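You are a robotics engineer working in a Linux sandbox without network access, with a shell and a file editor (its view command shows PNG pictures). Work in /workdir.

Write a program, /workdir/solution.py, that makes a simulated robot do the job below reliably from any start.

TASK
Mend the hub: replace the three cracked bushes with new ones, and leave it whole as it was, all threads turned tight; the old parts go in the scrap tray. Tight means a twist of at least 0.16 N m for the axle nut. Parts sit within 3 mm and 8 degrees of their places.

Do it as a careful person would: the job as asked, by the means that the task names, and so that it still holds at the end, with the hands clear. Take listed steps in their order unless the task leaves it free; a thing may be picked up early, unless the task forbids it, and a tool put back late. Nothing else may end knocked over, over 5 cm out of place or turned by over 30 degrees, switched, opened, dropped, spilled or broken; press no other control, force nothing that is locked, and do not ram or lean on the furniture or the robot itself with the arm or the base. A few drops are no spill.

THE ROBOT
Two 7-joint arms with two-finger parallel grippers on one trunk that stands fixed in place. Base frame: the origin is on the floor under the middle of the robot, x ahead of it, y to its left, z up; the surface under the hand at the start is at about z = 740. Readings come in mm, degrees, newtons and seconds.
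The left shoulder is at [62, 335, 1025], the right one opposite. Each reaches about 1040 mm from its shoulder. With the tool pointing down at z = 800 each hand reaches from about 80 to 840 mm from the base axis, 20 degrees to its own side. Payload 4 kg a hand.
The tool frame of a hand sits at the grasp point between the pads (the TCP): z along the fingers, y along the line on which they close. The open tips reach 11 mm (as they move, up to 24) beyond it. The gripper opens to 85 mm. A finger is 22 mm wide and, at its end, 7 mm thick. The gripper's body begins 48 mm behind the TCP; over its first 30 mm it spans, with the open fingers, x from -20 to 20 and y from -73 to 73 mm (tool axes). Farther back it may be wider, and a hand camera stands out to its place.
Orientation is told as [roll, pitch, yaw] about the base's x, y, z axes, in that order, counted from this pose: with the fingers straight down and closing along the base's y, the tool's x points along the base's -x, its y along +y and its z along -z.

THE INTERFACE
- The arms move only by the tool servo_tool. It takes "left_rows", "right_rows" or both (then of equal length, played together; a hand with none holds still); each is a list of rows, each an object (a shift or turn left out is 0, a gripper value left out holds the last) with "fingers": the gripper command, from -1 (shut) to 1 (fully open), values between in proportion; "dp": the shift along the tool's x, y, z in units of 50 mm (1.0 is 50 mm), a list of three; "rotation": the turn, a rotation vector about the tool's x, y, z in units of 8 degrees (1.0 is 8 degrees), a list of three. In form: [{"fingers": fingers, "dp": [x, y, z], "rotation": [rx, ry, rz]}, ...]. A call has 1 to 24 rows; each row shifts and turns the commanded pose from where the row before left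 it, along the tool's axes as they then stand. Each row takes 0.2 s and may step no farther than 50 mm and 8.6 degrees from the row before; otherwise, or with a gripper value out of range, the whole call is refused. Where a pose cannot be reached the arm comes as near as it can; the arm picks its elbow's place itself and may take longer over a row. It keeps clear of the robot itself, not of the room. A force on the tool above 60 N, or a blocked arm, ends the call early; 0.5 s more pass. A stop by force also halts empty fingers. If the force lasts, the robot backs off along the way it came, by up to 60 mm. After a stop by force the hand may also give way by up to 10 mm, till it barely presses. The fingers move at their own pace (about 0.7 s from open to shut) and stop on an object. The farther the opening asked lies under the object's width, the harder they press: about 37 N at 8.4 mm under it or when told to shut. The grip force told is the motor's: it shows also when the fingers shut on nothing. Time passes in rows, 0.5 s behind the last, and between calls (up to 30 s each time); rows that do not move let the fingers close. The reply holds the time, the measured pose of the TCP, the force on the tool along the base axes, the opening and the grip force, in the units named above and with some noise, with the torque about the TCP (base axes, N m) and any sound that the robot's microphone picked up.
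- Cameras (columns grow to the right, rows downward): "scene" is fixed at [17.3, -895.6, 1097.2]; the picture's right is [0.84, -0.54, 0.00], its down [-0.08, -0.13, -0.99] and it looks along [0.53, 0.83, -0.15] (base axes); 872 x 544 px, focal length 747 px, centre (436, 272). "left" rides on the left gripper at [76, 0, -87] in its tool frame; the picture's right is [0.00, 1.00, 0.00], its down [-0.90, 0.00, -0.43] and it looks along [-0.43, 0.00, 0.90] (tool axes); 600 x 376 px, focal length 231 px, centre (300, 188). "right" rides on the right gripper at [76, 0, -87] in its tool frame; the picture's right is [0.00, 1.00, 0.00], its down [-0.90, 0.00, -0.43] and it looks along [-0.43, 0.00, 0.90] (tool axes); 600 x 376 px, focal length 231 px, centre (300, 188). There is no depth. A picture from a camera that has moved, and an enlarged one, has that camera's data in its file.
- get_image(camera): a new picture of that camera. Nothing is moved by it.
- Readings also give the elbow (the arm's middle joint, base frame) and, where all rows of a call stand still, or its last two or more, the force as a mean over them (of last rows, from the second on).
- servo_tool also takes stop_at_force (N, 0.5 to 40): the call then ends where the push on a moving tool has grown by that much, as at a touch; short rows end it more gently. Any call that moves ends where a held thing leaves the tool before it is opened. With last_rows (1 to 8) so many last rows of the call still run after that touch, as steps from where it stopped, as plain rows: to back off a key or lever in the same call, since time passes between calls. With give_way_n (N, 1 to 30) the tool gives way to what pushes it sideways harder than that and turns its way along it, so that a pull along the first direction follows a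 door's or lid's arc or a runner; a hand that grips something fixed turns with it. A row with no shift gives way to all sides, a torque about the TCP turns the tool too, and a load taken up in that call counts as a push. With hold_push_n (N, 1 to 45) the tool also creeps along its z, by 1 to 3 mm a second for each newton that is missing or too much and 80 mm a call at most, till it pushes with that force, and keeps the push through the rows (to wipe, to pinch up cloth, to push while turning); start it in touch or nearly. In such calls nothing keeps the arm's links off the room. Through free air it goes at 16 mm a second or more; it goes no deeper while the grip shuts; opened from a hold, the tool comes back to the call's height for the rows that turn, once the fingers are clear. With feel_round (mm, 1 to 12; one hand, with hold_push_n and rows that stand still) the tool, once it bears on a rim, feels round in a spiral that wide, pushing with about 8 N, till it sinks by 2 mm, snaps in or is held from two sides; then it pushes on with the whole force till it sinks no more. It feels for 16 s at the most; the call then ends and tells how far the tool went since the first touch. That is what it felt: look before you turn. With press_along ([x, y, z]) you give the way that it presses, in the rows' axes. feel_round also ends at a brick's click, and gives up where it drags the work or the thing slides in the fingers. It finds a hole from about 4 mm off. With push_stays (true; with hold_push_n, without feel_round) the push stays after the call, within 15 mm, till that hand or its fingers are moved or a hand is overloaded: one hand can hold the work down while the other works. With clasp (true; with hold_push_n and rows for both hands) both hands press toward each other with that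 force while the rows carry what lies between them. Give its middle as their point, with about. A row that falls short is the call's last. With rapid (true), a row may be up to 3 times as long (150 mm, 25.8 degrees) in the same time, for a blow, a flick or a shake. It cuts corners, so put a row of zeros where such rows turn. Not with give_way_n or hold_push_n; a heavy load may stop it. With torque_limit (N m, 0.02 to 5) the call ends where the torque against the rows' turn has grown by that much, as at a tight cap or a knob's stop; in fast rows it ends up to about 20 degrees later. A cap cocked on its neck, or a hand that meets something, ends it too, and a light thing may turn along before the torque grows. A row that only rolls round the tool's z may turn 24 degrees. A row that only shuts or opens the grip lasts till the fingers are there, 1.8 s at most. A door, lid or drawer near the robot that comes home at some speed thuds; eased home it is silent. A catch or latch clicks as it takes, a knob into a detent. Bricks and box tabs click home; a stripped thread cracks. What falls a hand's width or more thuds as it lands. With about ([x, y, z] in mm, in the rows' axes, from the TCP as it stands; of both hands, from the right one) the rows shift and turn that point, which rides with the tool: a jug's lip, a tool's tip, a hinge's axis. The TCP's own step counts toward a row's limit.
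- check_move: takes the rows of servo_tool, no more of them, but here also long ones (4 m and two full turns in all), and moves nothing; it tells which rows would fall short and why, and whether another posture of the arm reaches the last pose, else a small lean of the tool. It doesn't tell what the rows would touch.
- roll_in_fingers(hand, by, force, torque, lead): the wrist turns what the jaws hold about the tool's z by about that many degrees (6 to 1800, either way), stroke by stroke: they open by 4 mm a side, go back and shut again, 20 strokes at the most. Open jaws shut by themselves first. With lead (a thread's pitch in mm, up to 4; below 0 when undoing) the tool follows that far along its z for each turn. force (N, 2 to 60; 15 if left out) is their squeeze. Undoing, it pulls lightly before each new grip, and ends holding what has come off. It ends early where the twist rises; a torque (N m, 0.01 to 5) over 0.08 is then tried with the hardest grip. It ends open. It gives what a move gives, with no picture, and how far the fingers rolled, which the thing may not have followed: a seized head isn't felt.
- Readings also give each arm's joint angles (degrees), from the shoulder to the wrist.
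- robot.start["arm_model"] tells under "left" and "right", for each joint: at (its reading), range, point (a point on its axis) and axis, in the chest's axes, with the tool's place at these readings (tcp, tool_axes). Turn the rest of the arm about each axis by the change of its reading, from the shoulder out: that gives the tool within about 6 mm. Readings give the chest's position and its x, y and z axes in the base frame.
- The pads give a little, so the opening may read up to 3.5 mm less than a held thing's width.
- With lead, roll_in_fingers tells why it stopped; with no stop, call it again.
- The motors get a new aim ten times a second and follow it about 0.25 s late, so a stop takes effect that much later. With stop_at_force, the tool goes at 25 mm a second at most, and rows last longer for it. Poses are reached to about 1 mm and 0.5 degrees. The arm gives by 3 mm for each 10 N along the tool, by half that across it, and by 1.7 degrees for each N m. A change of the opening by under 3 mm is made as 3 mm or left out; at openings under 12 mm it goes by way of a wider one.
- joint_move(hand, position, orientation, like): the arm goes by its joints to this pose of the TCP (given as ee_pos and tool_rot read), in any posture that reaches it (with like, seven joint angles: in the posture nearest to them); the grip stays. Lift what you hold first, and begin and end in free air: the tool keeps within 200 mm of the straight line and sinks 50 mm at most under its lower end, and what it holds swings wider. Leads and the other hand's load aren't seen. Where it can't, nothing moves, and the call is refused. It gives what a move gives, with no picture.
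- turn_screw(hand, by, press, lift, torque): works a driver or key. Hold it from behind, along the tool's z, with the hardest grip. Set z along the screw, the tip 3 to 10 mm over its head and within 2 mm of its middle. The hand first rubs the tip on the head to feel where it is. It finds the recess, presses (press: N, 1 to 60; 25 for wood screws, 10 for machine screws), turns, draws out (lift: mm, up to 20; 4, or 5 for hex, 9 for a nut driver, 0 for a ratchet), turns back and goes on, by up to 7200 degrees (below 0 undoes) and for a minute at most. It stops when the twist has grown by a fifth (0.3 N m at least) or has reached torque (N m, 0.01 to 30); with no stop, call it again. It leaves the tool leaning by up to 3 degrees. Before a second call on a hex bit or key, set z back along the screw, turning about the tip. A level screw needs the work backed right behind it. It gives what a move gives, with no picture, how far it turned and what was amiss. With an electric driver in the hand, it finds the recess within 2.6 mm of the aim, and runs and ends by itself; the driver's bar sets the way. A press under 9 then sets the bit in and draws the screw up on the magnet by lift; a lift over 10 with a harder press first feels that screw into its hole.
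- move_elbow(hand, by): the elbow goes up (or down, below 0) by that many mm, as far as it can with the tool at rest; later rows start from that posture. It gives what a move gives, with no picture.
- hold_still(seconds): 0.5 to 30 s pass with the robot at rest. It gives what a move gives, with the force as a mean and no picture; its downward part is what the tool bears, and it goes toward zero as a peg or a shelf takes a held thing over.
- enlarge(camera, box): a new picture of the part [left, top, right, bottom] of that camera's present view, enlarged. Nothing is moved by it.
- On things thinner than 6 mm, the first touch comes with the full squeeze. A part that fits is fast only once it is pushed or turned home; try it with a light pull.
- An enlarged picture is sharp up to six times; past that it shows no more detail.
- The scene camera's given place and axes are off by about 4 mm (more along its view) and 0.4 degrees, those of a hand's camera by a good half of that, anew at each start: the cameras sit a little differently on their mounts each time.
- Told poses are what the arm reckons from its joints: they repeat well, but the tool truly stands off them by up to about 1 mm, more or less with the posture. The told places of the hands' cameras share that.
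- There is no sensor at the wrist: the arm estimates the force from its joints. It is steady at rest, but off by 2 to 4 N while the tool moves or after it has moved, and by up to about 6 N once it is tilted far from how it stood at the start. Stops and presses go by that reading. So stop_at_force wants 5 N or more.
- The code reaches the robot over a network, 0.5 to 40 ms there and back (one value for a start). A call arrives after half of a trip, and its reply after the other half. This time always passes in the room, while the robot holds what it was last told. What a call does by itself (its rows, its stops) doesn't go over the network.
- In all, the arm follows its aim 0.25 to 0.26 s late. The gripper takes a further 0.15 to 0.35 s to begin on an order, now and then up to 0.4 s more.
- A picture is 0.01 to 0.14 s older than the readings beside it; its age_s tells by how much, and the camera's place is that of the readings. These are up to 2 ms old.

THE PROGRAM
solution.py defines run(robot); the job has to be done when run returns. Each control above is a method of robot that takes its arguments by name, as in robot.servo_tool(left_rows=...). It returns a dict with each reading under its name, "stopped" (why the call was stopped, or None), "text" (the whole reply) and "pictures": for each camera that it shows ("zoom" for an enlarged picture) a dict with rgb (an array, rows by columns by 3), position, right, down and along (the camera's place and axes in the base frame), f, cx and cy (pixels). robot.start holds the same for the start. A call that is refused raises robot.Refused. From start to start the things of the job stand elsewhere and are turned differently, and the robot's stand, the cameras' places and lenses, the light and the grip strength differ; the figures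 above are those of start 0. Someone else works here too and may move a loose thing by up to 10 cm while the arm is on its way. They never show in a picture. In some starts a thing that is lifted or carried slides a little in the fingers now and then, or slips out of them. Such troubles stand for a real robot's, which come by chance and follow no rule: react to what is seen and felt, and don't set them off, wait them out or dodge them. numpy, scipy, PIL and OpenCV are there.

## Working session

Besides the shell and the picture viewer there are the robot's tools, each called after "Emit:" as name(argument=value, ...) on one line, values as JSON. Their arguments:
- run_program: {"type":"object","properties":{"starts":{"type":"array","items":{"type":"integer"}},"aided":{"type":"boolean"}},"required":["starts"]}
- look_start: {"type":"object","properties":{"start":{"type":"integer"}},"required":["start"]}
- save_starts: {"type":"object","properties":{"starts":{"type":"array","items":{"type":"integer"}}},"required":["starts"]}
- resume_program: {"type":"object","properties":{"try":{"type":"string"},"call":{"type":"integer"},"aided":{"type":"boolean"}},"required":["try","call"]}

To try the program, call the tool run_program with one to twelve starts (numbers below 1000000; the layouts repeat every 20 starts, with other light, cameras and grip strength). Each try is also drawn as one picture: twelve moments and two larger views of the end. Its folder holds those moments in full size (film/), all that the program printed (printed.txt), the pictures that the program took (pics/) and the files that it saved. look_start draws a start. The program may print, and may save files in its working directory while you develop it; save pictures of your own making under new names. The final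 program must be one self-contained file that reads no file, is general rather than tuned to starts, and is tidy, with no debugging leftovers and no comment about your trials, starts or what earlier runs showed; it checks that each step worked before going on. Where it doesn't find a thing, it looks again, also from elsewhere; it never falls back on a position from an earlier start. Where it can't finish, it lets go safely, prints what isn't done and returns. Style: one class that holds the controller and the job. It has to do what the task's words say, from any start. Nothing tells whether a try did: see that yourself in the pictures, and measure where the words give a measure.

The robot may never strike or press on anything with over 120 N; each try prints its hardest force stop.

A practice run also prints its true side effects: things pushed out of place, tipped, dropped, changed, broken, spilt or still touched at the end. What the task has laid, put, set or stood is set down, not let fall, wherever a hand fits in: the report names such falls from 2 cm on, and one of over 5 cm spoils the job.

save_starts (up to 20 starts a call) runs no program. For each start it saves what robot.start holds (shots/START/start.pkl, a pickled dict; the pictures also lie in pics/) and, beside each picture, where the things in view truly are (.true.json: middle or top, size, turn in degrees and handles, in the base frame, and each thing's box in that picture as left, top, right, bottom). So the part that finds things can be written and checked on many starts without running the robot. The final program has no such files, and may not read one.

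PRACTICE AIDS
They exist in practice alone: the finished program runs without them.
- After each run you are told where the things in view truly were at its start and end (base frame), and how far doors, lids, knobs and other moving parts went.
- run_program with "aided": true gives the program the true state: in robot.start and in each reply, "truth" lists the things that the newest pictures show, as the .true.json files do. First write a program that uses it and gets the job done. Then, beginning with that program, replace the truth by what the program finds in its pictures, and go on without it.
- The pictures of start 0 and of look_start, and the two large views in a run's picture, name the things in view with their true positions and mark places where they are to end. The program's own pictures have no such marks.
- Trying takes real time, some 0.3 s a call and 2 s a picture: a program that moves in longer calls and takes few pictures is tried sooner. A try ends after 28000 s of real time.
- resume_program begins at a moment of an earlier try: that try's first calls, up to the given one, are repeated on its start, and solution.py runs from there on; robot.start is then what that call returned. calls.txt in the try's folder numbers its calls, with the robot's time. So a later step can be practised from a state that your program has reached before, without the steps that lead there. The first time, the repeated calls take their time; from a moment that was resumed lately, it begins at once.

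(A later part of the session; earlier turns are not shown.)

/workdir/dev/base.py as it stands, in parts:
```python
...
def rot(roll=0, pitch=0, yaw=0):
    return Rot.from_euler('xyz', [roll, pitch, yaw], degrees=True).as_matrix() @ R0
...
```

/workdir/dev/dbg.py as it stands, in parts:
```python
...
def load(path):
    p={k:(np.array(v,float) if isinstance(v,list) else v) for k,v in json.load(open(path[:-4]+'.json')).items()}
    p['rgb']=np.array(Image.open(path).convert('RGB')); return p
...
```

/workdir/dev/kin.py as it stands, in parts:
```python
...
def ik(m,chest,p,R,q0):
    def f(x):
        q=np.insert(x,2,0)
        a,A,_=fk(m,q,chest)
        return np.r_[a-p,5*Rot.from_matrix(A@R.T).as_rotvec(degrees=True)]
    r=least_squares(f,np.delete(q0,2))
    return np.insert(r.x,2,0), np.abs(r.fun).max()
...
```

```bash
cd /workdir && cat dev/t1.py && cat dev/kin.py && cat dev/log.sh && cat dev/mont.py && ls runs && ls shots/0 shots/0/pics && cat shots/0/pics/*right.true.json | head -150
```

```text
from eng import *; from dbg import *; import time
R='/workdir/runs/'; I=np.eye(3)
items=[('005_start0/pics/087_zoom.png',NUT,(323,-285,757.75)),('005_start0/pics/111_zoom.png',WASHER,(324,-345,754)),('005_start0/pics/128_zoom.png',COLLAR,(322.4,-404,760)),
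('005_start0/pics/157_zoom.png',BUSH,(424,-224,825)),('002_start0/pics/011_zoom.png',CARRIER,(453,-195,844)),('002_start0/pics/003_zoom.png',NUT,(453,-195,893.75)),
('002_start0/pics/004_zoom.png',CARRIER,(453,-195,844)),('002_start0/pics/007_zoom.png',CARRIER,(453,-195,844)),('005_start0/pics/157_zoom.png',BUSH,(482,-166,825))]
ims=[]
for f,part,c in items:
    p=load(R+f); t=time.time()
    a,A,s=fit(p,part,c,I,[8*X,8*Y],[Z*part.symmetry/2] if part.symmetry else [])
    ray=a-p['position']; ray/=np.linalg.norm(ray)
    b,B,s2=fit(p,part,a,A,[X,Y,4*ray],[Z*2] if part.symmetry else [])
    print(part.name,np.round(a-c,2),round(yaw(A),1),round(s,2),'| 3d',np.round(b-c,2),round(s2,2),round(time.time()-t,2))
    ims.append(overlay(p,part,b,B))
sheet(ims)
import numpy as np, pickle
from scipy.spatial.transform import Rotation as Rot
from scipy.optimize import least_squares
from base import rot
def fk(m,q,chest):
    R=np.eye(3); t=np.zeros(3); pts=[]
    for a,p,ax,qq in zip(m['at'],m['point'],m['axis'],q):
        pts.append(R@p+t+chest)
        Q=Rot.from_rotvec(np.array(ax)/np.linalg.norm(ax)*(qq-a),degrees=True).as_matrix()
        t=t+R@(p-Q@p); R=R@Q
    return R@m['tcp']+t+chest, R@np.array(m['tool_axes']).T, pts
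def ik(m,chest,p,R,q0):
    def f(x):
        q=np.insert(x,2,0)
        a,A,_=fk(m,q,chest)
        return np.r_[a-p,5*Rot.from_matrix(A@R.T).as_rotvec(degrees=True)]
    r=least_squares(f,np.delete(q0,2))
    return np.insert(r.x,2,0), np.abs(r.fun).max()
if __name__=='__main__':
    for i in range(20):
        s=pickle.load(open(f'/workdir/shots/{i}/start.pkl','rb'))
        print(i,np.round(s['left_joint angles']),np.round(s['right_joint angles']), s['arm_model']['left']['point'][0],s['arm_model']['right']['point'][0])
    s=pickle.load(open(f'/workdir/shots/0/start.pkl','rb')); ch=np.array(s['chest position'])
    for h,sg in (('right',1),('left',-1)):
        m=s['arm_model'][h]
        for p,yaw in (([453,-195*sg,900],0),([453,-195*sg,900],45),([500,-330*sg,900],0),([333,200*sg,790],0),([300,-450*sg,1080],0),([740,-330*sg,960],0)):
            az=np.degrees(np.arctan2(p[1]+330*sg,p[0]-60))
            q,e=ik(m,ch,np.array(p),rot(0,0,yaw),[az*sg,30,0,90,0,60,0])
            pts=fk(m,q,ch)[2]
            print(h,p,yaw,round(az),np.round(q),round(e,2),np.round(pts[3]),np.round(pts[5]))
#!/bin/bash
grep -v -E " 9(60|75).?\] err" runs/$1*/printed.txt | sed 's/move right//; s/stopped in row.*/STOP/; s/J \[[^]]*\]//' | cut -c1-${2:-260}
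tail -1 runs/$1*/calls.txt
import sys,glob
from PIL import Image, ImageDraw
def mont(fs,out,cols=3,w=600):
    ims=[Image.open(f).convert('RGB') for f in fs]
    h=int(w*376/600)
    W=Image.new('RGB',(w*min(cols,len(ims)),h*((len(ims)+cols-1)//cols)))
    for k,(f,im) in enumerate(zip(fs,ims)):
        s=min(w/im.width,h/im.height)
        im=im.resize((int(im.width*s),int(im.height*s)),Image.LANCZOS)
        ImageDraw.Draw(im).text((3,3),f.split('/')[-1],fill=(255,255,0))
        W.paste(im,((k%cols)*w,(k//cols)*h))
    W.save(out)
if __name__=='__main__':
    cols=int(sys.argv[1]); w=int(sys.argv[2])
    mont(sys.argv[3:],'/workdir/v/a.png',cols,w)
002_start0
003_start0
004_start0
005_start0
006_start0
007_start0
008_start5
009_start0
010_start0
011_start0
012_start0
shots/0:
pics
start.pkl

shots/0/pics:
000_left.json
000_left.png
000_left.true.json
000_right.json
000_right.png
000_right.true.json
000_scene.json
000_scene.png
000_scene.true.json
{"time_s": 0.0, "things": [{"name": "damper bush", "centre": [487.0, 70.0, 765.0], "size": [28.0, 28.0, 26.0], "yaw": -179.0, "tilt": 0, "foot_top_z": [752.0, 778.0], "box": [454, 172, 474, 188]}, {"name": "damper bush", "centre": [460.0, -26.0, 765.0], "size": [28.0, 28.0, 26.0], "yaw": -30.0, "tilt": 0, "foot_top_z": [752.0, 778.0], "box": [414, 161, 432, 177]}, {"name": "damper bush", "centre": [559.0, -257.0, 765.0], "size": [28.0, 28.0, 26.0], "yaw": -97.0, "tilt": 0, "foot_top_z": [752.0, 778.0], "box": [309, 201, 321, 216]}, {"name": "damper bush", "centre": [424.0, -224.0, 825.0], "size": [28.0, 28.0, 26.0], "yaw": -90.0, "tilt": 0, "foot_top_z": [812.0, 838.0]}, {"name": "sprocket carrier", "centre": [453.0, -195.0, 844.0], "size": [148.0, 148.0, 48.0], "yaw": -90.0, "tilt": 0, "foot_top_z": [820.0, 868.0], "box": [311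, 139, 395, 217]}, {"name": "axle collar", "centre": [453.0, -195.0, 876.0], "size": [22.0, 22.0, 16.0], "yaw": -90.0, "tilt": 0, "foot_top_z": [868.0, 884.0]}, {"name": "thick washer", "centre": [453.0, -195.0, 886.0], "size": [30.0, 30.0, 4.0], "yaw": -90.0, "tilt": 0, "foot_top_z": [884.0, 888.0], "box": [348, 182, 367, 199]}, {"name": "axle nut", "centre": [453.0, -195.0, 894.0], "size": [24.0, 24.0, 12.0], "yaw": -90.0, "tilt": 0, "foot_top_z": [888.0, 899.0], "box": [350, 185, 365, 200]}, {"name": "cracked bush", "centre": [482.0, -224.0, 825.0], "size": [28.0, 28.0, 26.0], "yaw": -90.0, "tilt": 0, "foot_top_z": [812.0, 838.0]}, {"name": "scrap", "top": [378.0, -7.0, 756.0], "size": [124.0, 94.0], "yaw": -89.0}, {"name": "scrap tray", "centre": [378.0, -7.0, 767.0], "size": [130.0, 100.0, 30.0], "yaw": -89.0, "tilt": 0, "foot_top_z": [752.0, 782.0], "box": [403, 103, 487, 157]}, {"name": "rear hub", "centre": [453.0, -195.0, 828.0], "size": [150.0, 150.0, 152.0], "yaw": -90.0, "tilt": 0, "foot_top_z": [752.0, 904.0], "box": [309, 130, 387, 208]}, {"name": "rear hub board", "centre": [428.0, -195.0, 750.0], "size": [560.0, 320.0, 20.0], "yaw": -90.0, "tilt": 0, "foot_top_z": [740.0, 760.0], "box": [202, 69, 502, 216]}]}
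```

View /workdir/start0/pics/000_scene.png

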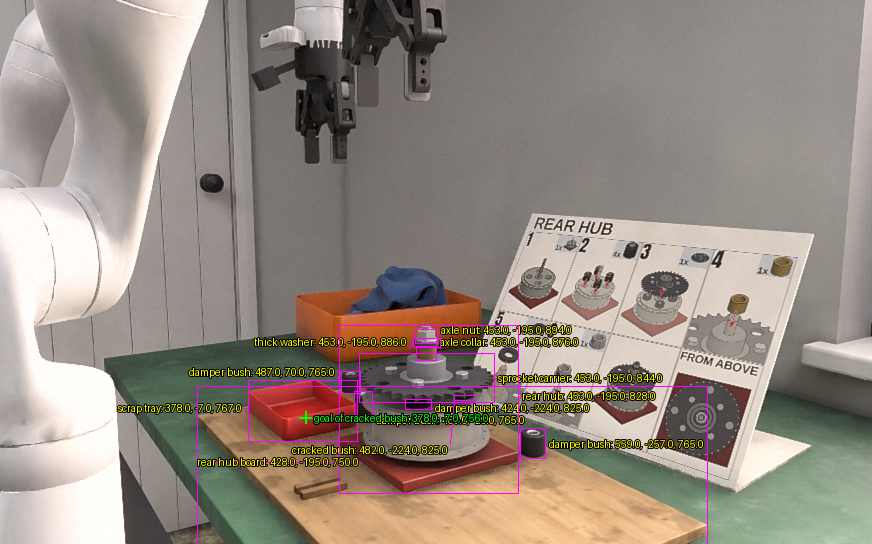

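```bash
cd /workdir && python3 dev/mont.py 4 450 $(for i in 0 1 2 3 4 5 6 7 8 9 10 11 12 13 14 15 16 17 18 19; do echo shots/$i/pics/000_right.png; done) && ls runs/002_start0/pics runs/008_start5/pics | head -120
```

```text
runs/002_start0/pics:
000_left.json
000_left.png
000_right.json
000_right.png
000_scene.json
000_scene.png
002_right.json
002_right.png
003_zoom.json
003_zoom.png
004_zoom.json
004_zoom.png
006_right.json
006_right.png
007_zoom.json
007_zoom.png
010_right.json
010_right.png
011_zoom.json
011_zoom.png
012_zoom.json
012_zoom.png

runs/008_start5/pics:
000_left.json
000_left.png
000_right.json
000_right.png
000_scene.json
000_scene.png
005_left.json
005_left.png
006_zoom.json
006_zoom.png
008_left.json
008_left.png
009_zoom.json
009_zoom.png
010_scene.json
010_scene.png
011_zoom.json
011_zoom.png
014_scene.json
014_scene.png
015_zoom.json
015_zoom.png
018_left.json
018_left.png
019_zoom.json
019_zoom.png
020_scene.json
020_scene.png
021_zoom.json
021_zoom.png
025_scene.json
025_scene.png
026_zoom.json
026_zoom.png
028_scene.json
028_scene.png
029_zoom.json
029_zoom.png
```

View /workdir/v/a.png

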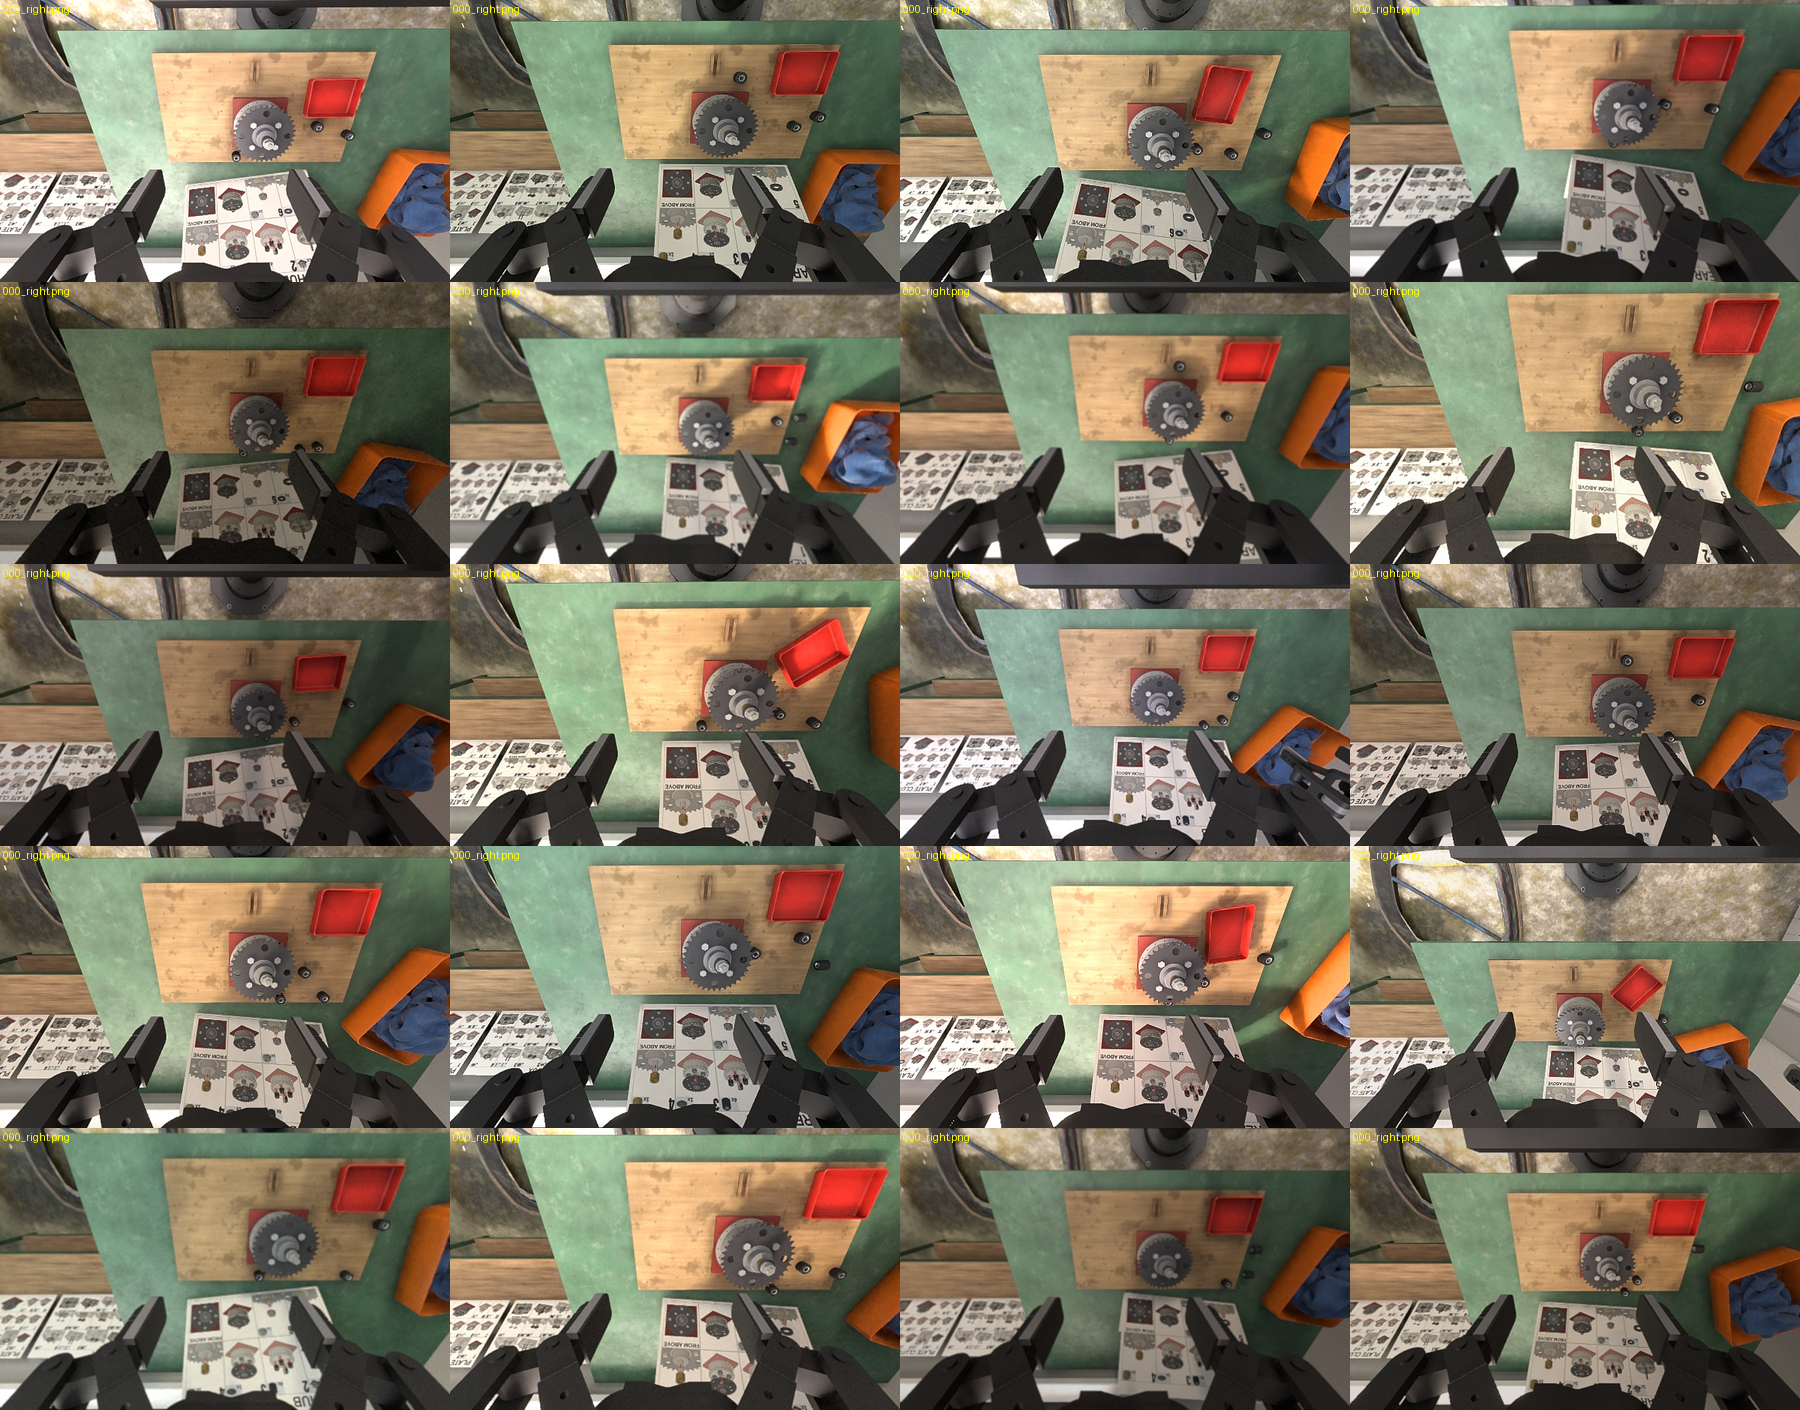

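```bash
cd /workdir && cat > dev/lay.py <<'E'
import json,glob,pickle,numpy as np
def truth(i):
    T={}
    for c in ('scene','right','left'):
        for t in json.load(open(f'/workdir/shots/{i}/pics/000_{c}.true.json'))['things']:
            T[(t['name'],tuple(t.get('centre',t.get('top'))))]=t
    return list(T.values())
if __name__=='__main__':
  for i in range(20):
    T=truth(i); s=pickle.load(open(f'/workdir/shots/{i}/start.pkl','rb'))
    hub=np.array([t for t in T if t['name']=='rear hub'][0]['centre'])
    tray=[t for t in T if t['name']=='scrap tray'][0]
    sp=[t for t in T if t['name']=='damper bush' and t['centre'][2]<800]
    print(i,hub[:2].astype(int),'tray',(np.array(tray['centre'])-hub)[:2].astype(int),tray['yaw'],[(*(np.array(t['centre'])-hub)[:2].astype(int).tolist(),int(t['centre'][2]),'R%d'%np.hypot(t['centre'][0]-60,t['centre'][1]+330)) for t in sp], np.round(s['right_ee_pos']),np.round(s['left_ee_pos']), s['chest position'])
E
python3 dev/lay.py; python3 dev/mont.py 3 600 runs/002_start0/pics/00[2347]_*.png runs/002_start0/pics/01[012]_*.png runs/005_start0/pics/{087,111,128,157}_zoom.png; ls runs/005_start0/pics/*.png | xargs -n1 basename | tr '\n' ' '
```

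```text
0 [ 453 -195] tray [-75 188] -89.0 [(34, 265, 765, 'R585'), (7, 169, 765, 'R502'), (106, -62, 765, 'R504')] [ 357. -290. 1149.] [ 454.   70. 1093.] [0.0, 0.0, 1024.8]
1 [ 453 -145] tray [-120  195] -90.0 [(20, 218, 765, 'R577'), (-8, 276, 765, 'R600'), (-111, 44, 765, 'R363')] [ 374. -267. 1138.] [ 458.   46. 1165.] [-0.2, 0.1, 1024.7]
2 [ 503 -145] tray [-95 150] -7.0 [(11, 306, 753, 'R668'), (68, 223, 765, 'R653'), (53, 121, 765, 'R582')] [ 400. -227. 1110.] [ 365.   91. 1164.] [0.1, 0.2, 1024.6]
3 [453 -95] tray [-120  195] -90.0 [(104, -9, 765, 'R545'), (3, 254, 765, 'R629'), (-10, 121, 765, 'R522')] [ 405. -216. 1143.] [ 367.   85. 1160.] [0.3, -0.0, 1024.8]
4 [553 -95] tray [-120  195] -90.0 [(100, 207, 765, 'R739'), (110, 153, 765, 'R717'), (120, -29, 765, 'R646')] [ 423. -178. 1144.] [ 435.  148. 1117.] [0.0, -0.1, 1024.9]
5 [503 -45] tray [-120  195] -90.0 [(0, 233, 765, 'R681'), (-6, 312, 754, 'R739'), (81, 308, 754, 'R791')] [ 353. -131. 1167.] [ 412.  206. 1089.] [-0.0, 0.1, 1024.8]
6 [453   5] tray [-120  195] -90.0 [(121, 15, 765, 'R621'), (-110, 18, 765, 'R452'), (38, 184, 765, 'R674')] [ 355. -125. 1169.] [ 452.  300. 1110.] [0.1, 0.0, 1024.7]
7 [ 453 -195] tray [-120  195] -90.0 [(126, 31, 765, 'R544'), (86, 125, 765, 'R545'), (8, 308, 754, 'R597')] [ 428. -336. 1098.] [ 541.   48. 1101.] [-0.1, 0.0, 1025.0]
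8 [503 -45] tray [-99 172] -86.0 [(1, 301, 753, 'R735'), (118, 45, 765, 'R650'), (62, 134, 765, 'R656')] [ 350. -137. 1166.] [ 352.  131. 1166.] [-0.1, -0.0, 1024.7]
9 [503 -45] tray [-86 170] 127.0 [(69, 136, 765, 'R662'), (99, 242, 765, 'R755'), (108, -71, 765, 'R591')] [ 420. -187. 1097.] [ 433.  154. 1128.] [0.0, 0.0, 1024.7]
10 [453 -95] tray [-120  195] -90.0 [(14, 258, 765, 'R639'), (100, 243, 765, 'R686'), (122, 184, 765, 'R663')] [ 327. -185. 1195.] [ 444.  122. 1066.] [0.0, -0.1, 1024.8]
11 [ 503 -145] tray [-120  195] -90.0 [(127, 179, 765, 'R676'), (-1, 232, 765, 'R607'), (-113, 13, 765, 'R384')] [ 377. -264. 1132.] [ 372.   57. 1168.] [0.1, 0.0, 1024.7]
12 [503 -45] tray [-120  195] -90.0 [(108, 205, 765, 'R737'), (31, 134, 765, 'R632'), (113, 78, 765, 'R664')] [ 441. -130. 1129.] [ 435.  147. 1086.] [0.0, 0.1, 1024.8]
13 [453 -95] tray [-120  195] -90.0 [(-30, 226, 765, 'R586'), (44, 311, 754, 'R699'), (7, 113, 765, 'R530')] [ 420. -186. 1120.] [ 419.  189. 1135.] [-0.1, -0.0, 1024.8]
14 [503 -45] tray [-77 146] 8.0 [(50, 112, 765, 'R632'), (-16, 264, 765, 'R695'), (112, 19, 765, 'R632')] [ 433. -154. 1123.] [ 438.  140. 1110.] [-0.2, 0.1, 1024.7]
079_zoom.png 086_right.png 087_zoom.png 095_right.png 096_zoom.png 098_right.png 099_zoom.png 102_right.png 103_zoom.png 110_right.png 111_zoom.png 119_right.png 120_zoom.png 127_right.png 128_zoom.png 135_scene.png 136_zoom.png 143_scene.png 144_zoom.png 145_right.png 152_scene.png 153_zoom.png 156_right.png 157_zoom.png 159_right.png 160_zoom.png 161_scene.png 162_zoom.png Traceback (most recent call last):
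  File "/workdir/dev/lay.py", line 11, in <module>
    hub=np.array([t for t in T if t['name']=='rear hub'][0]['centre'])
                 ~~~~~~~~~~~~~~~~~~~~~~~~~~~~~~~~~~~~~~~^^^
IndexError: list index out of range
```

View /workdir/v/a.png

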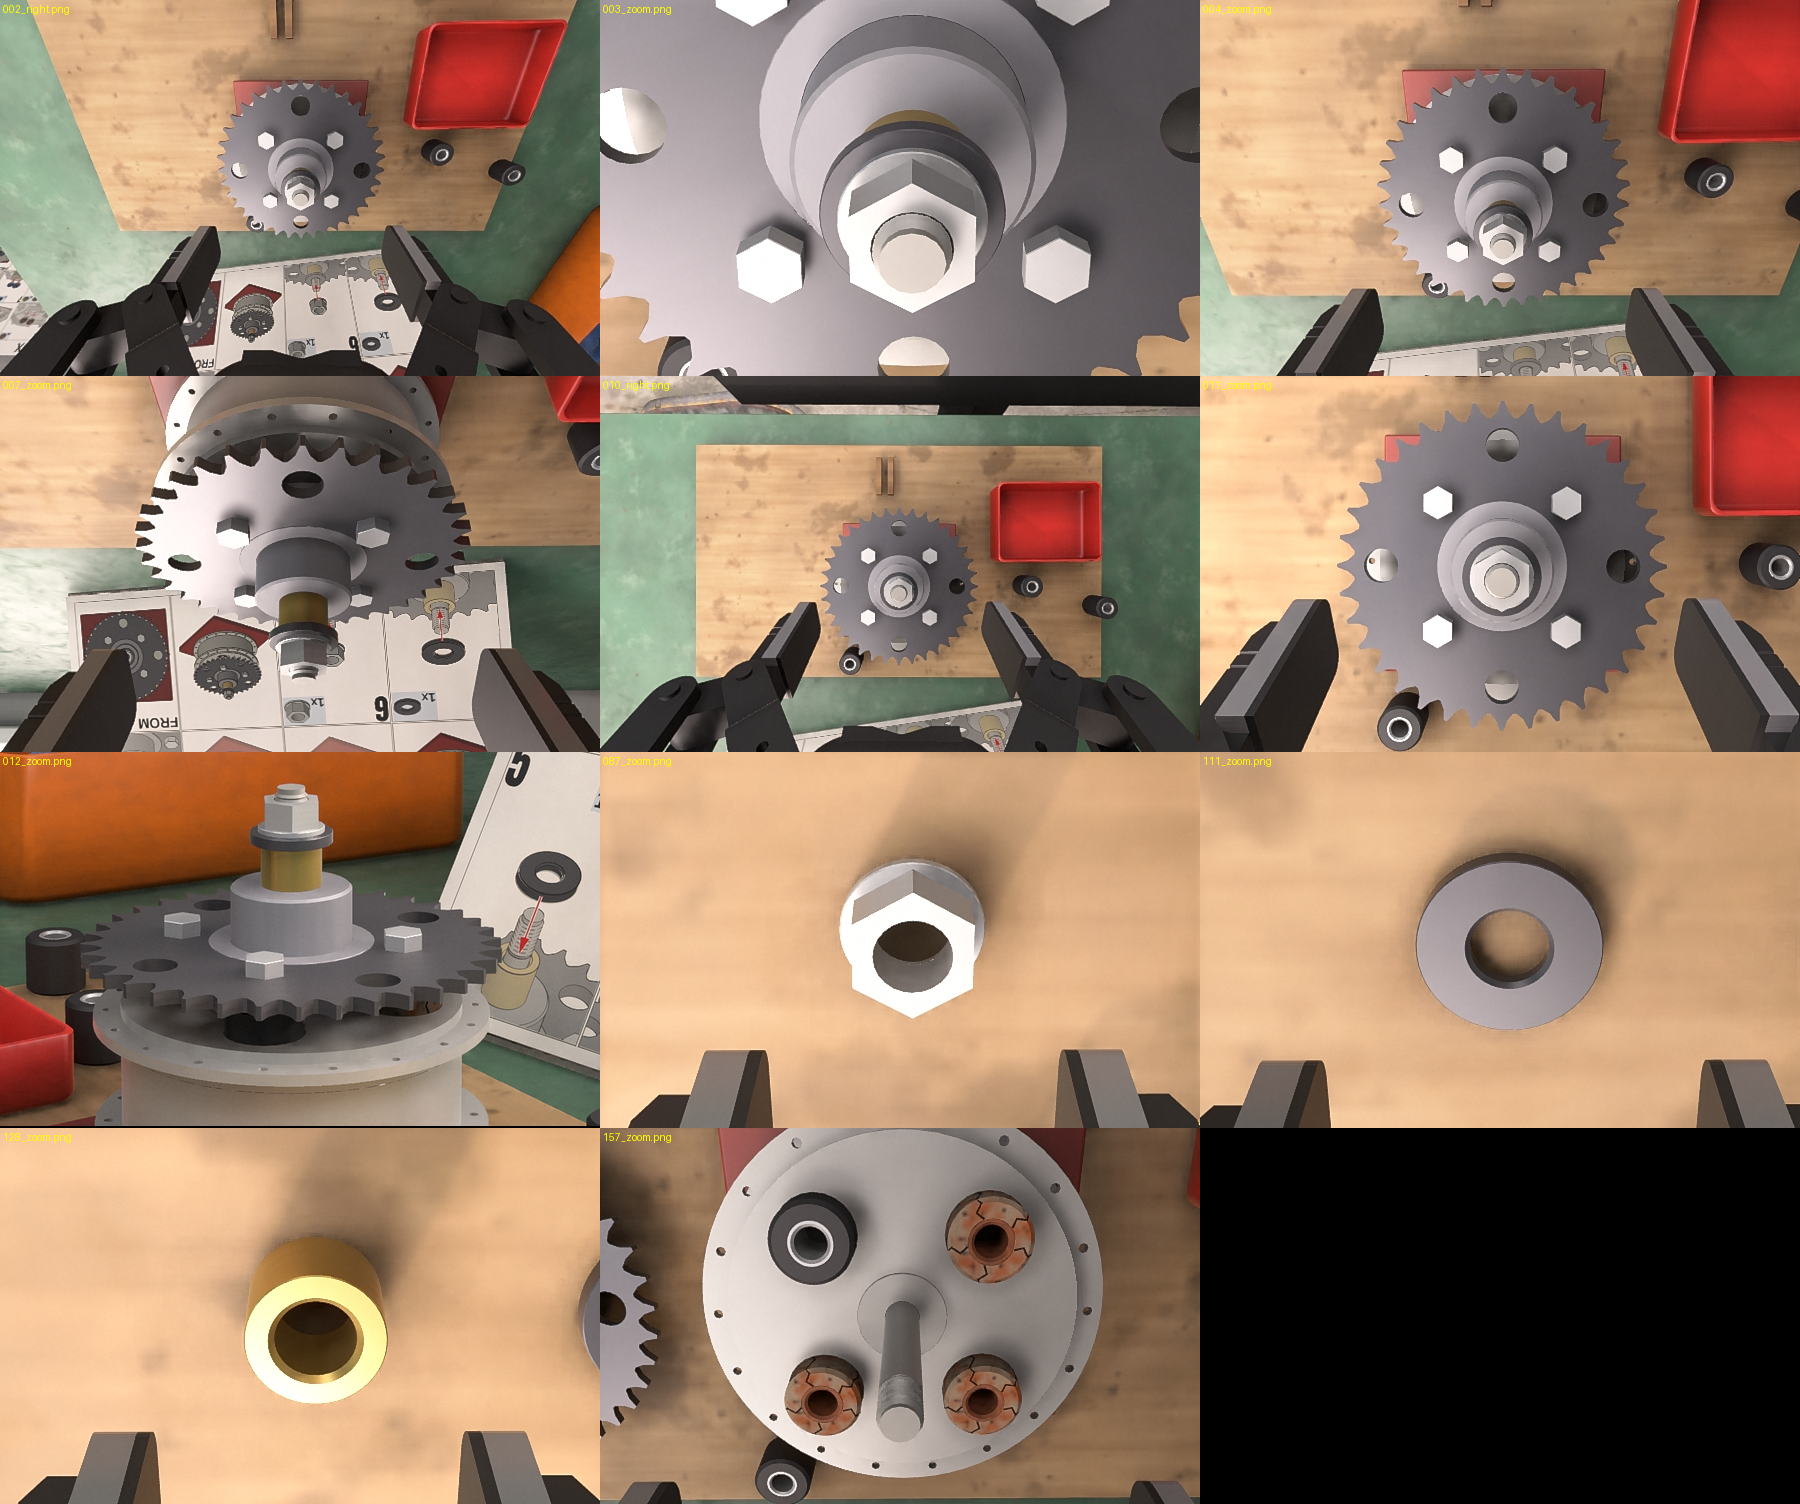

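```bash
cd /workdir && sed -i "s/hub=np.array(\[t for t in T if t\['name'\]=='rear hub'\]\[0\]\['centre'\])/hub=np.array([t for t in T if t['name']=='sprocket carrier'][0]['centre'])/" dev/lay.py && python3 dev/lay.py | tail -5; python3 dev/mont.py 3 600 runs/005_start0/pics/{079,096,099,103,120,136,144,153,160,162}_zoom.png runs/005_start0/pics/145_right.png runs/005_start0/pics/119_right.png; for r in 006 009 010 011 012; do ls runs/${r}*/pics/*.png | xargs -n1 basename | tr '\n' ' '; echo; done
```

```text
15 [ 603 -145] tray [-96 177] -38.0 [(89, 307, 754, 'R800'), (118, -33, 765, 'R678'), (30, 297, 753, 'R748')] [ 341. -160. 1170.] [ 439.  137. 1128.] [0.1, 0.2, 1024.7]
16 [453 -95] tray [-120  195] -90.0 [(111, -37, 765, 'R541'), (-37, 269, 765, 'R617'), (112, 223, 765, 'R681')] [ 398. -231. 1133.] [ 436.  147. 1098.] [-0.1, 0.0, 1024.7]
17 [ 503 -145] tray [-120  195] -90.0 [(126, 102, 765, 'R637'), (57, 168, 765, 'R612'), (75, 267, 765, 'R687')] [ 439. -320. 1095.] [ 367.   85. 1137.] [0.0, -0.0, 1024.7]
18 [ 503 -145] tray [-120  195] -90.0 [(104, 236, 765, 'R690'), (-13, 309, 754, 'R654'), (77, 310, 754, 'R717')] [ 382. -257. 1193.] [ 436.  146. 1112.] [-0.0, 0.1, 1024.7]
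19 [453 -95] tray [-120  195] -90.0 [(-22, 299, 754, 'R650'), (84, 118, 765, 'R593'), (131, 83, 765, 'R612')] [ 328. -185. 1189.] [ 357.  117. 1173.] [-0.3, 0.1, 1024.8]
165_zoom.png 174_scene.png 175_zoom.png 182_right.png 183_zoom.png 202_right.png 203_zoom.png 222_right.png 223_zoom.png 230_right.png 231_zoom.png 234_right.png 235_zoom.png 237_right.png 238_zoom.png 
166_zoom.png 234_scene.png 235_right.png 236_right.png 237_zoom.png 242_scene.png 243_right.png 246_scene.png 247_right.png 260_scene.png 261_right.png 262_right.png 263_zoom.png 270_scene.png 271_right.png 274_scene.png 275_right.png 288_scene.png 289_right.png 290_right.png 291_zoom.png 298_scene.png 299_right.png 302_scene.png 303_right.png 
166_zoom.png 180_scene.png 181_right.png 187_scene.png 188_right.png 190_scene.png 191_right.png 199_scene.png 200_right.png 203_scene.png 204_right.png 214_scene.png 215_right.png 220_scene.png 221_right.png 223_scene.png 224_right.png 227_scene.png 228_right.png 231_scene.png 232_right.png 242_scene.png 243_right.png 248_scene.png 249_right.png 251_scene.png 252_right.png 256_scene.png 257_right.png 260_scene.png 261_right.png 271_scene.png 272_right.png 281_scene.png 282_right.png 283_scene.png 284_zoom.png 
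245_scene.png 246_right.png 249_scene.png 250_right.png 253_scene.png 254_right.png 264_scene.png 265_right.png 267_scene.png 268_right.png 269_scene.png 270_zoom.png 272_scene.png 273_right.png 275_scene.png 276_right.png 278_scene.png 279_right.png 281_scene.png 282_right.png 284_scene.png 285_right.png 286_scene.png 287_zoom.png 
290_zoom.png 294_scene.png 295_right.png 298_scene.png 299_right.png 302_scene.png 303_right.png 305_scene.png 306_right.png 308_scene.png 309_right.png 311_scene.png 312_right.png 314_scene.png 315_right.png 317_scene.png 318_right.png 
```

View /workdir/v/a.png

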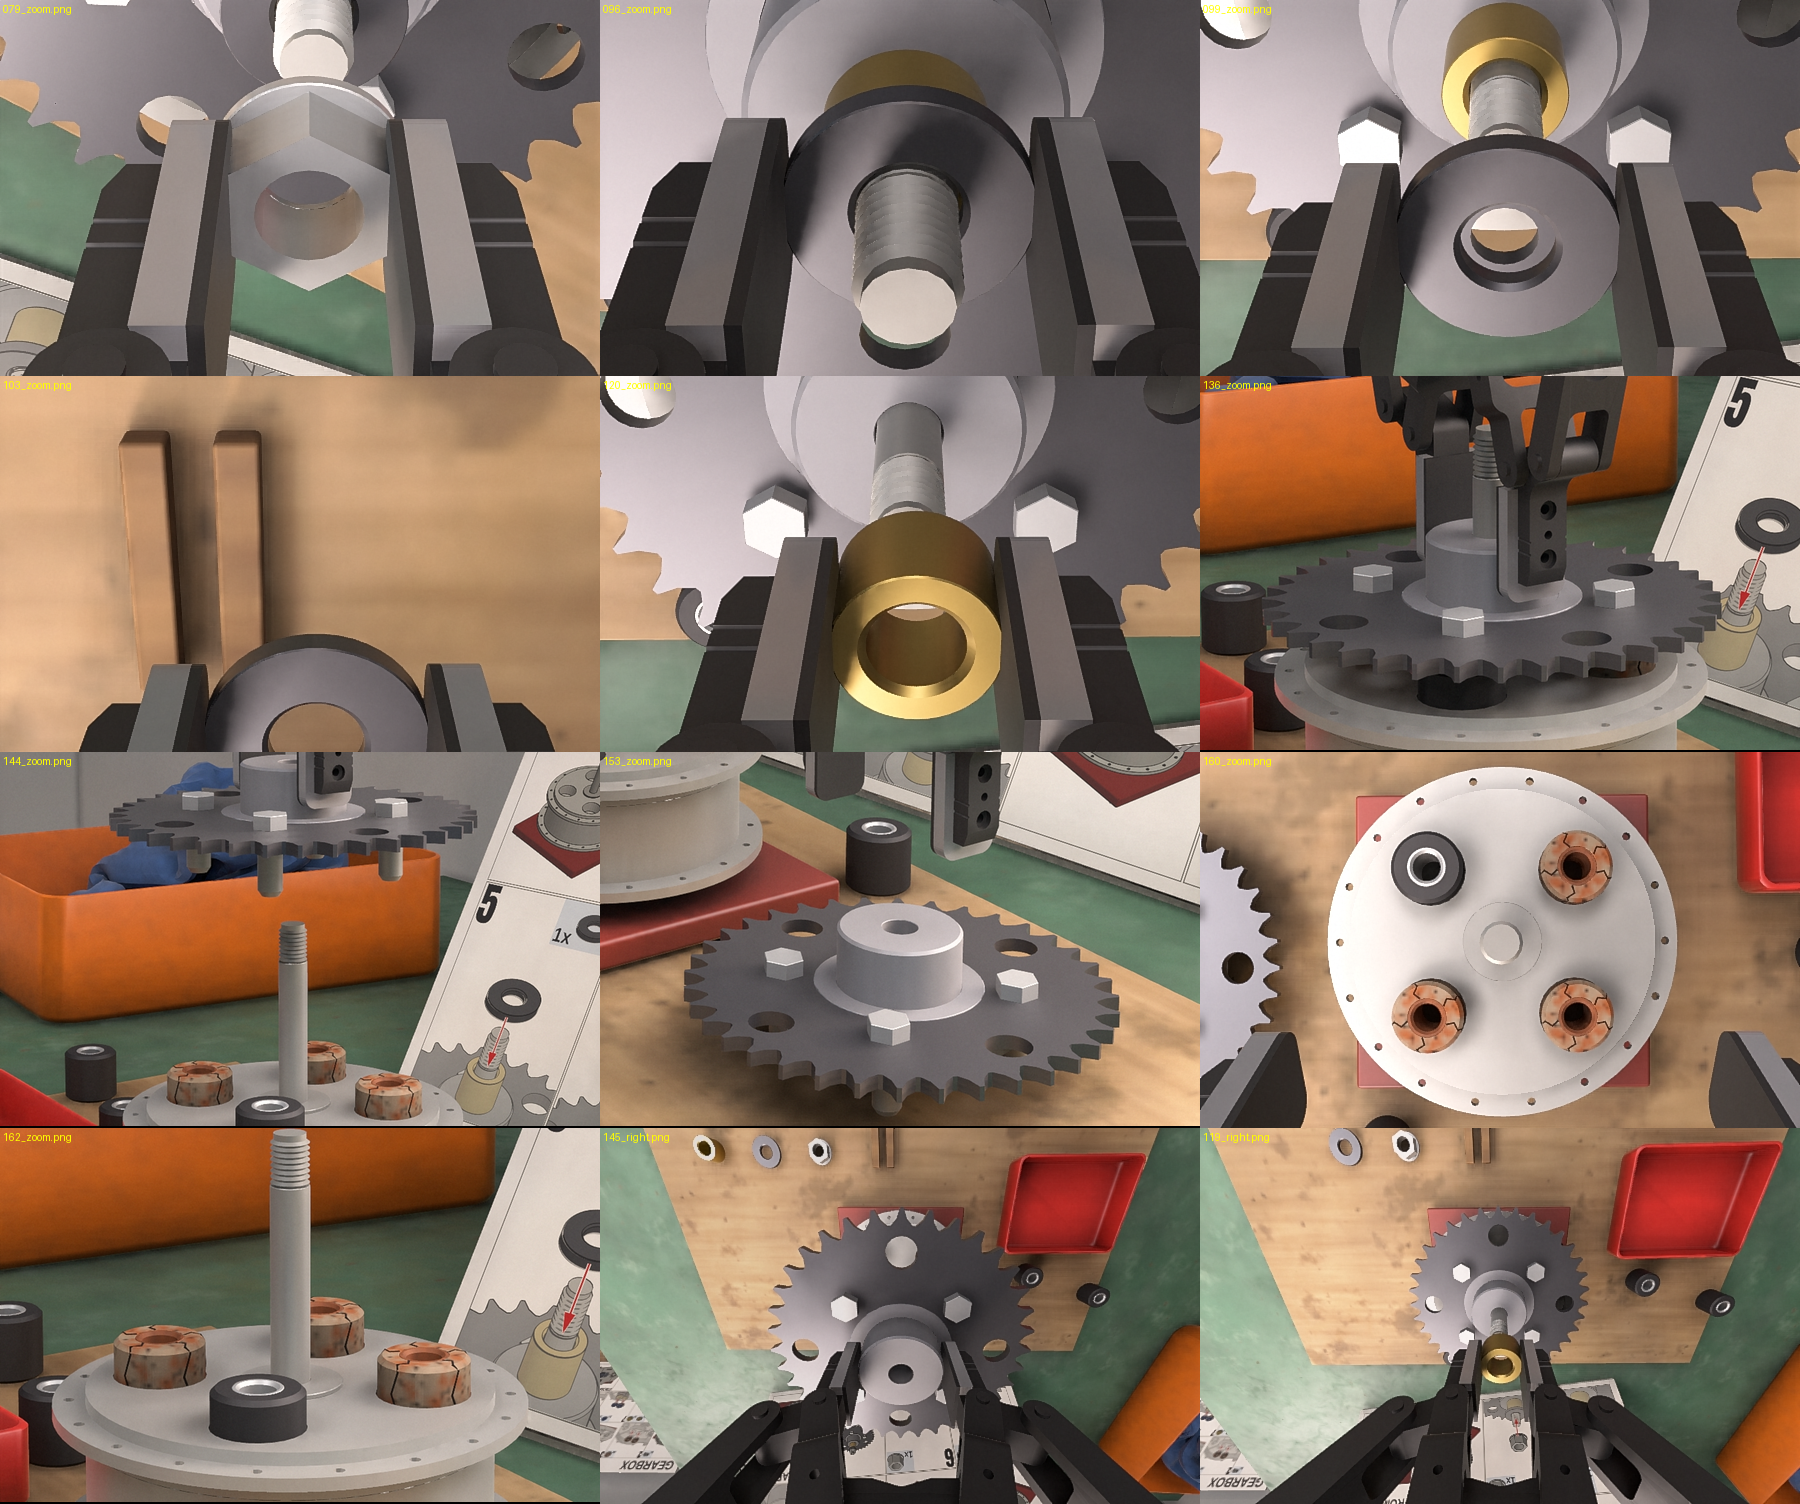

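```bash
cd /workdir/dev && cat > t2.py <<'E'
import numpy as np,pickle
from kin import *; from lay import truth
s=pickle.load(open('/workdir/shots/0/start.pkl','rb')); ch=np.array(s['chest position']); m=s['arm_model']['right']
print({k:np.round(v,1).tolist() for k,v in m.items() if k in('range','point','at')})
print({k:(v if k!='rgb' else v.shape) for k,v in s['pictures']['right'].items()})
def go(p,yaw,lean,tag):
    R=rot(0,lean,yaw); w=np.array(p)-309*R[:,2]
    az=np.degrees(np.arctan2(p[1]+330,p[0]-60))
    q,e=ik(m,ch,np.array(p),rot(0,0,yaw) if 0 else R,[az,30,0,90,0,60,180+yaw-az])
    print(tag,p,yaw,lean,'az',round(az),'wristR',round(np.linalg.norm(w-[60,-330,1025])),np.round(q),round(e,1))
for p in ([584,246,771],[692,145,771],[461,96,771],[497,250,771]):
    for yaw in(-270,-255,-285):
        go(p,yaw,-30,'lying')
for p in ([450,-340,780],[560,-300,780],[400,-250,780]):
    for yaw in(-90,-120,-60): go(p,yaw,55,'set')
go([602,197,790],-140,15,'far'); go([602,197,790],-300,-15,'far'); go([602,197,790],-100,20,'far')
go([400,-195,1085],-180,8,'over');go([540,-145,1085],-180,8,'over');go([400,0,1085],-180,8,'over')
E
python3 t2.py; grep -h -o "stopped in row[^|]*" ../runs/0{05,06,09,10,11,12}*/printed.txt | sed 's/[0-9.]\+/N/g' | sort | uniq -c; grep -h -i "twist\|thread" ../runs/0{04,05,11,12}*/printed.txt | cut -c1-420 | head -8
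```

```text
{'at': [114.4, -31.3, 63.4, 91.0, 28.5, 102.6, 132.0], 'range': [[-175.0, 175.0], [-126.0, 126.0], [-175.0, 175.0], [2.0, 145.0], [-175.0, 175.0], [-117.0, 117.0], [-175.0, 175.0]], 'point': [[60.0, -330.0, -128.4], [64.9, -327.8, 0.0], [115.9, -424.8, 179.7], [156.4, -521.3, 362.3], [288.0, -366.9, 410.7], [357.0, -290.0, 433.8], [356.8, -290.0, 266.3]]}
{'position': array([ 280.6, -289.2, 1236.7]), 'right': array([ 0.0012,  1.    , -0.0019]), 'down': array([ 9.025e-01, -2.000e-04,  4.308e-01]), 'along': array([ 0.4308, -0.0022, -0.9025]), 'f': 230.9, 'cx': 300.0, 'cy': 188.0, 'age_s': 0.099, 'rgb': (376, 600, 3)}
lying [584, 246, 771] -270 -30 az 48 wristR 673 [  39.   68.    0.   48.  -32.   48. -110.] 0.0
lying [584, 246, 771] -255 -30 az 48 wristR 707 [  37.   75.    0.   32.  -31.   64. -100.] 0.0
lying [584, 246, 771] -285 -30 az 48 wristR 645 [  41.   64.    0.   58.  -29.   35. -126.] 0.0
lying [692, 145, 771] -270 -30 az 37 wristR 709 [  27.   76.    0.   31.  -30.   62. -105.] 0.0
lying [692, 145, 771] -255 -30 az 37 wristR 747 [  26.   89.    0.    0.  -30.   84. -100.] 4.9
lying [692, 145, 771] -285 -30 az 37 wristR 676 [  29.   69.    0.   47.  -30.   46. -116.] 0.0
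lying [461, 96, 771] -270 -30 az 47 wristR 484 [ 34.  48.   0.  99. -61.  28. -70.] 0.0
lying [461, 96, 771] -255 -30 az 47 wristR 521 [ 32.  51.   0.  91. -49.  39. -67.] 0.0
lying [461, 96, 771] -285 -30 az 47 wristR 455 [ 37.  46.   0. 105. -78.  18. -69.] 0.0
lying [497, 250, 771] -270 -30 az 53 wristR 610 [  44.   60.    0.   69.  -38.   36. -106.] 0.0
lying [497, 250, 771] -255 -30 az 53 wristR 643 [ 42.  64.   0.  59. -36.  49. -95.] 0.0
lying [497, 250, 771] -285 -30 az 53 wristR 586 [  47.   57.    0.   75.  -35.   24. -123.] 0.0
set [450, -340, 780] -90 55 az -1 wristR 475 [-34.  58.   0. 101. -47.  69. 161.] 0.0
set [450, -340, 780] -120 55 az -1 wristR 356 [-41.  54.   0. 124. -78.  55. 178.] 0.0
set [450, -340, 780] -60 55 az -1 wristR 569 [-24.  64.   0.  79. -29.  86. 159.] 0.0
set [560, -300, 780] -90 55 az 3 wristR 552 [-24.  63.   0.  84. -51.  73. 148.] 0.0
set [560, -300, 780] -120 55 az 3 wristR 424 [-27.  55.   0. 111. -84.  55. 164.] 0.0
set [560, -300, 780] -60 55 az 3 wristR 658 [-17.  73.   0.  54. -34.  98. 147.] 0.0
set [400, -250, 780] -90 55 az 13 wristR 388 [-27.  54.   0. 118. -59.  58. 173.] 0.0
set [400, -250, 780] -120 55 az 13 wristR 264 [-33.  57.   0. 141. -99.  56. 202.] 0.0
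set [400, -250, 780] -60 55 az 13 wristR 492 [-17.  59.   0.  97. -36.  74. 163.] 0.0
far [602, 197, 790] -140 15 az 44 wristR 679 [45. 65.  0. 45.  1. 54. -5.] 0.0
far [602, 197, 790] -300 -15 az 44 wristR 682 [  42.   66.    0.   44.   -5.   56. -160.] 0.0
far [602, 197, 790] -100 20 az 44 wristR 675 [ 39.  65.   0.  47. -16.  53.  49.] 0.0
over [400, -195, 1085] -180 8 az 22 wristR 490 [ 24.   2.   0.  98.   3.  73. -25.] 0.0
over [540, -145, 1085] -180 8 az 21 wristR 599 [ 23.  23.   0.  72.   3.  79. -23.] 0.0
over [400, 0, 1085] -180 8 az 44 wristR 575 [ 48.  18.   0.  78.   6.  79. -49.] 0.0
      1 stopped in row N (right hand): the force on the tool changed by as much as was asked; the
     10 stopped in row N (right hand): the force on the tool changed by as much as was asked; the 
      2 stopped in row N (right hand): the held thing left the tool; the commanded pose is now the
      2 stopped in row N (right hand): the torque grew by the amount asked; the commanded pose is now the measured one
    t: 255.7 | ee_pos: [453.3, -195.6, 932.3] | tool_rot: [-0.6, -0.8, 32.4] | force: [-2.0, 0.0, 0.2] | ft_torque: [-0.02, -0.2, 0.13] | width: 18.7 | finger_force: 37.0 | fingers rolled: -360.0 | strokes: 3 | stopped: it has come off its thread and is still held
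    t: 612.4 | ee_pos: [452.8, -195.5, 916.5] | tool_rot: [-0.1, -0.7, 139.3] | force: [-2.5, 0.3, 1.9] | mean force: [-2.45, 0.33, 1.9] | ft_torque: [-0.03, -0.39, 0.17] | width: 29.2 | finger_force: 0.0 | fingers rolled: 193.0 | strokes: 4 | stopped: the twist at the wrist rose to the torque asked for
    t: 623.5 | ee_pos: [453.1, -195.8, 916.7] | tool_rot: [-0.1, -0.7, 136.9] | force: [-2.4, -1.4, 0.3] | mean force: [-2.34, -1.41, 0.42] | ft_torque: [0.34, -0.4, 0.12] | width: 29.2 | finger_force: 0.0 | fingers rolled: 2.0 | strokes: 2 | stopped: the twist at the wrist rose to the torque asked for
    t: 635.1 | ee_pos: [452.9, -195.6, 916.7] | tool_rot: [0.0, -0.6, 129.7] | force: [-1.3, 0.2, 0.9] | mean force: [-1.29, 0.3, 0.86] | ft_torque: [-0.05, -0.06, 0.2] | width: 29.2 | finger_force: 0.1 | fingers rolled: 2.0 | strokes: 2 | stopped: the twist at the wrist rose to the torque asked for
    t: 646.8 | ee_pos: [452.8, -195.5, 916.8] | tool_rot: [0.0, -0.7, 120.7] | force: [-1.7, 0.4, 1.2] | mean force: [-1.72, 0.47, 1.21] | ft_torque: [-0.11, -0.17, 0.25] | width: 29.2 | finger_force: 0.0 | fingers rolled: 2.0 | strokes: 2 | stopped: the twist at the wrist rose to the torque asked for
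```

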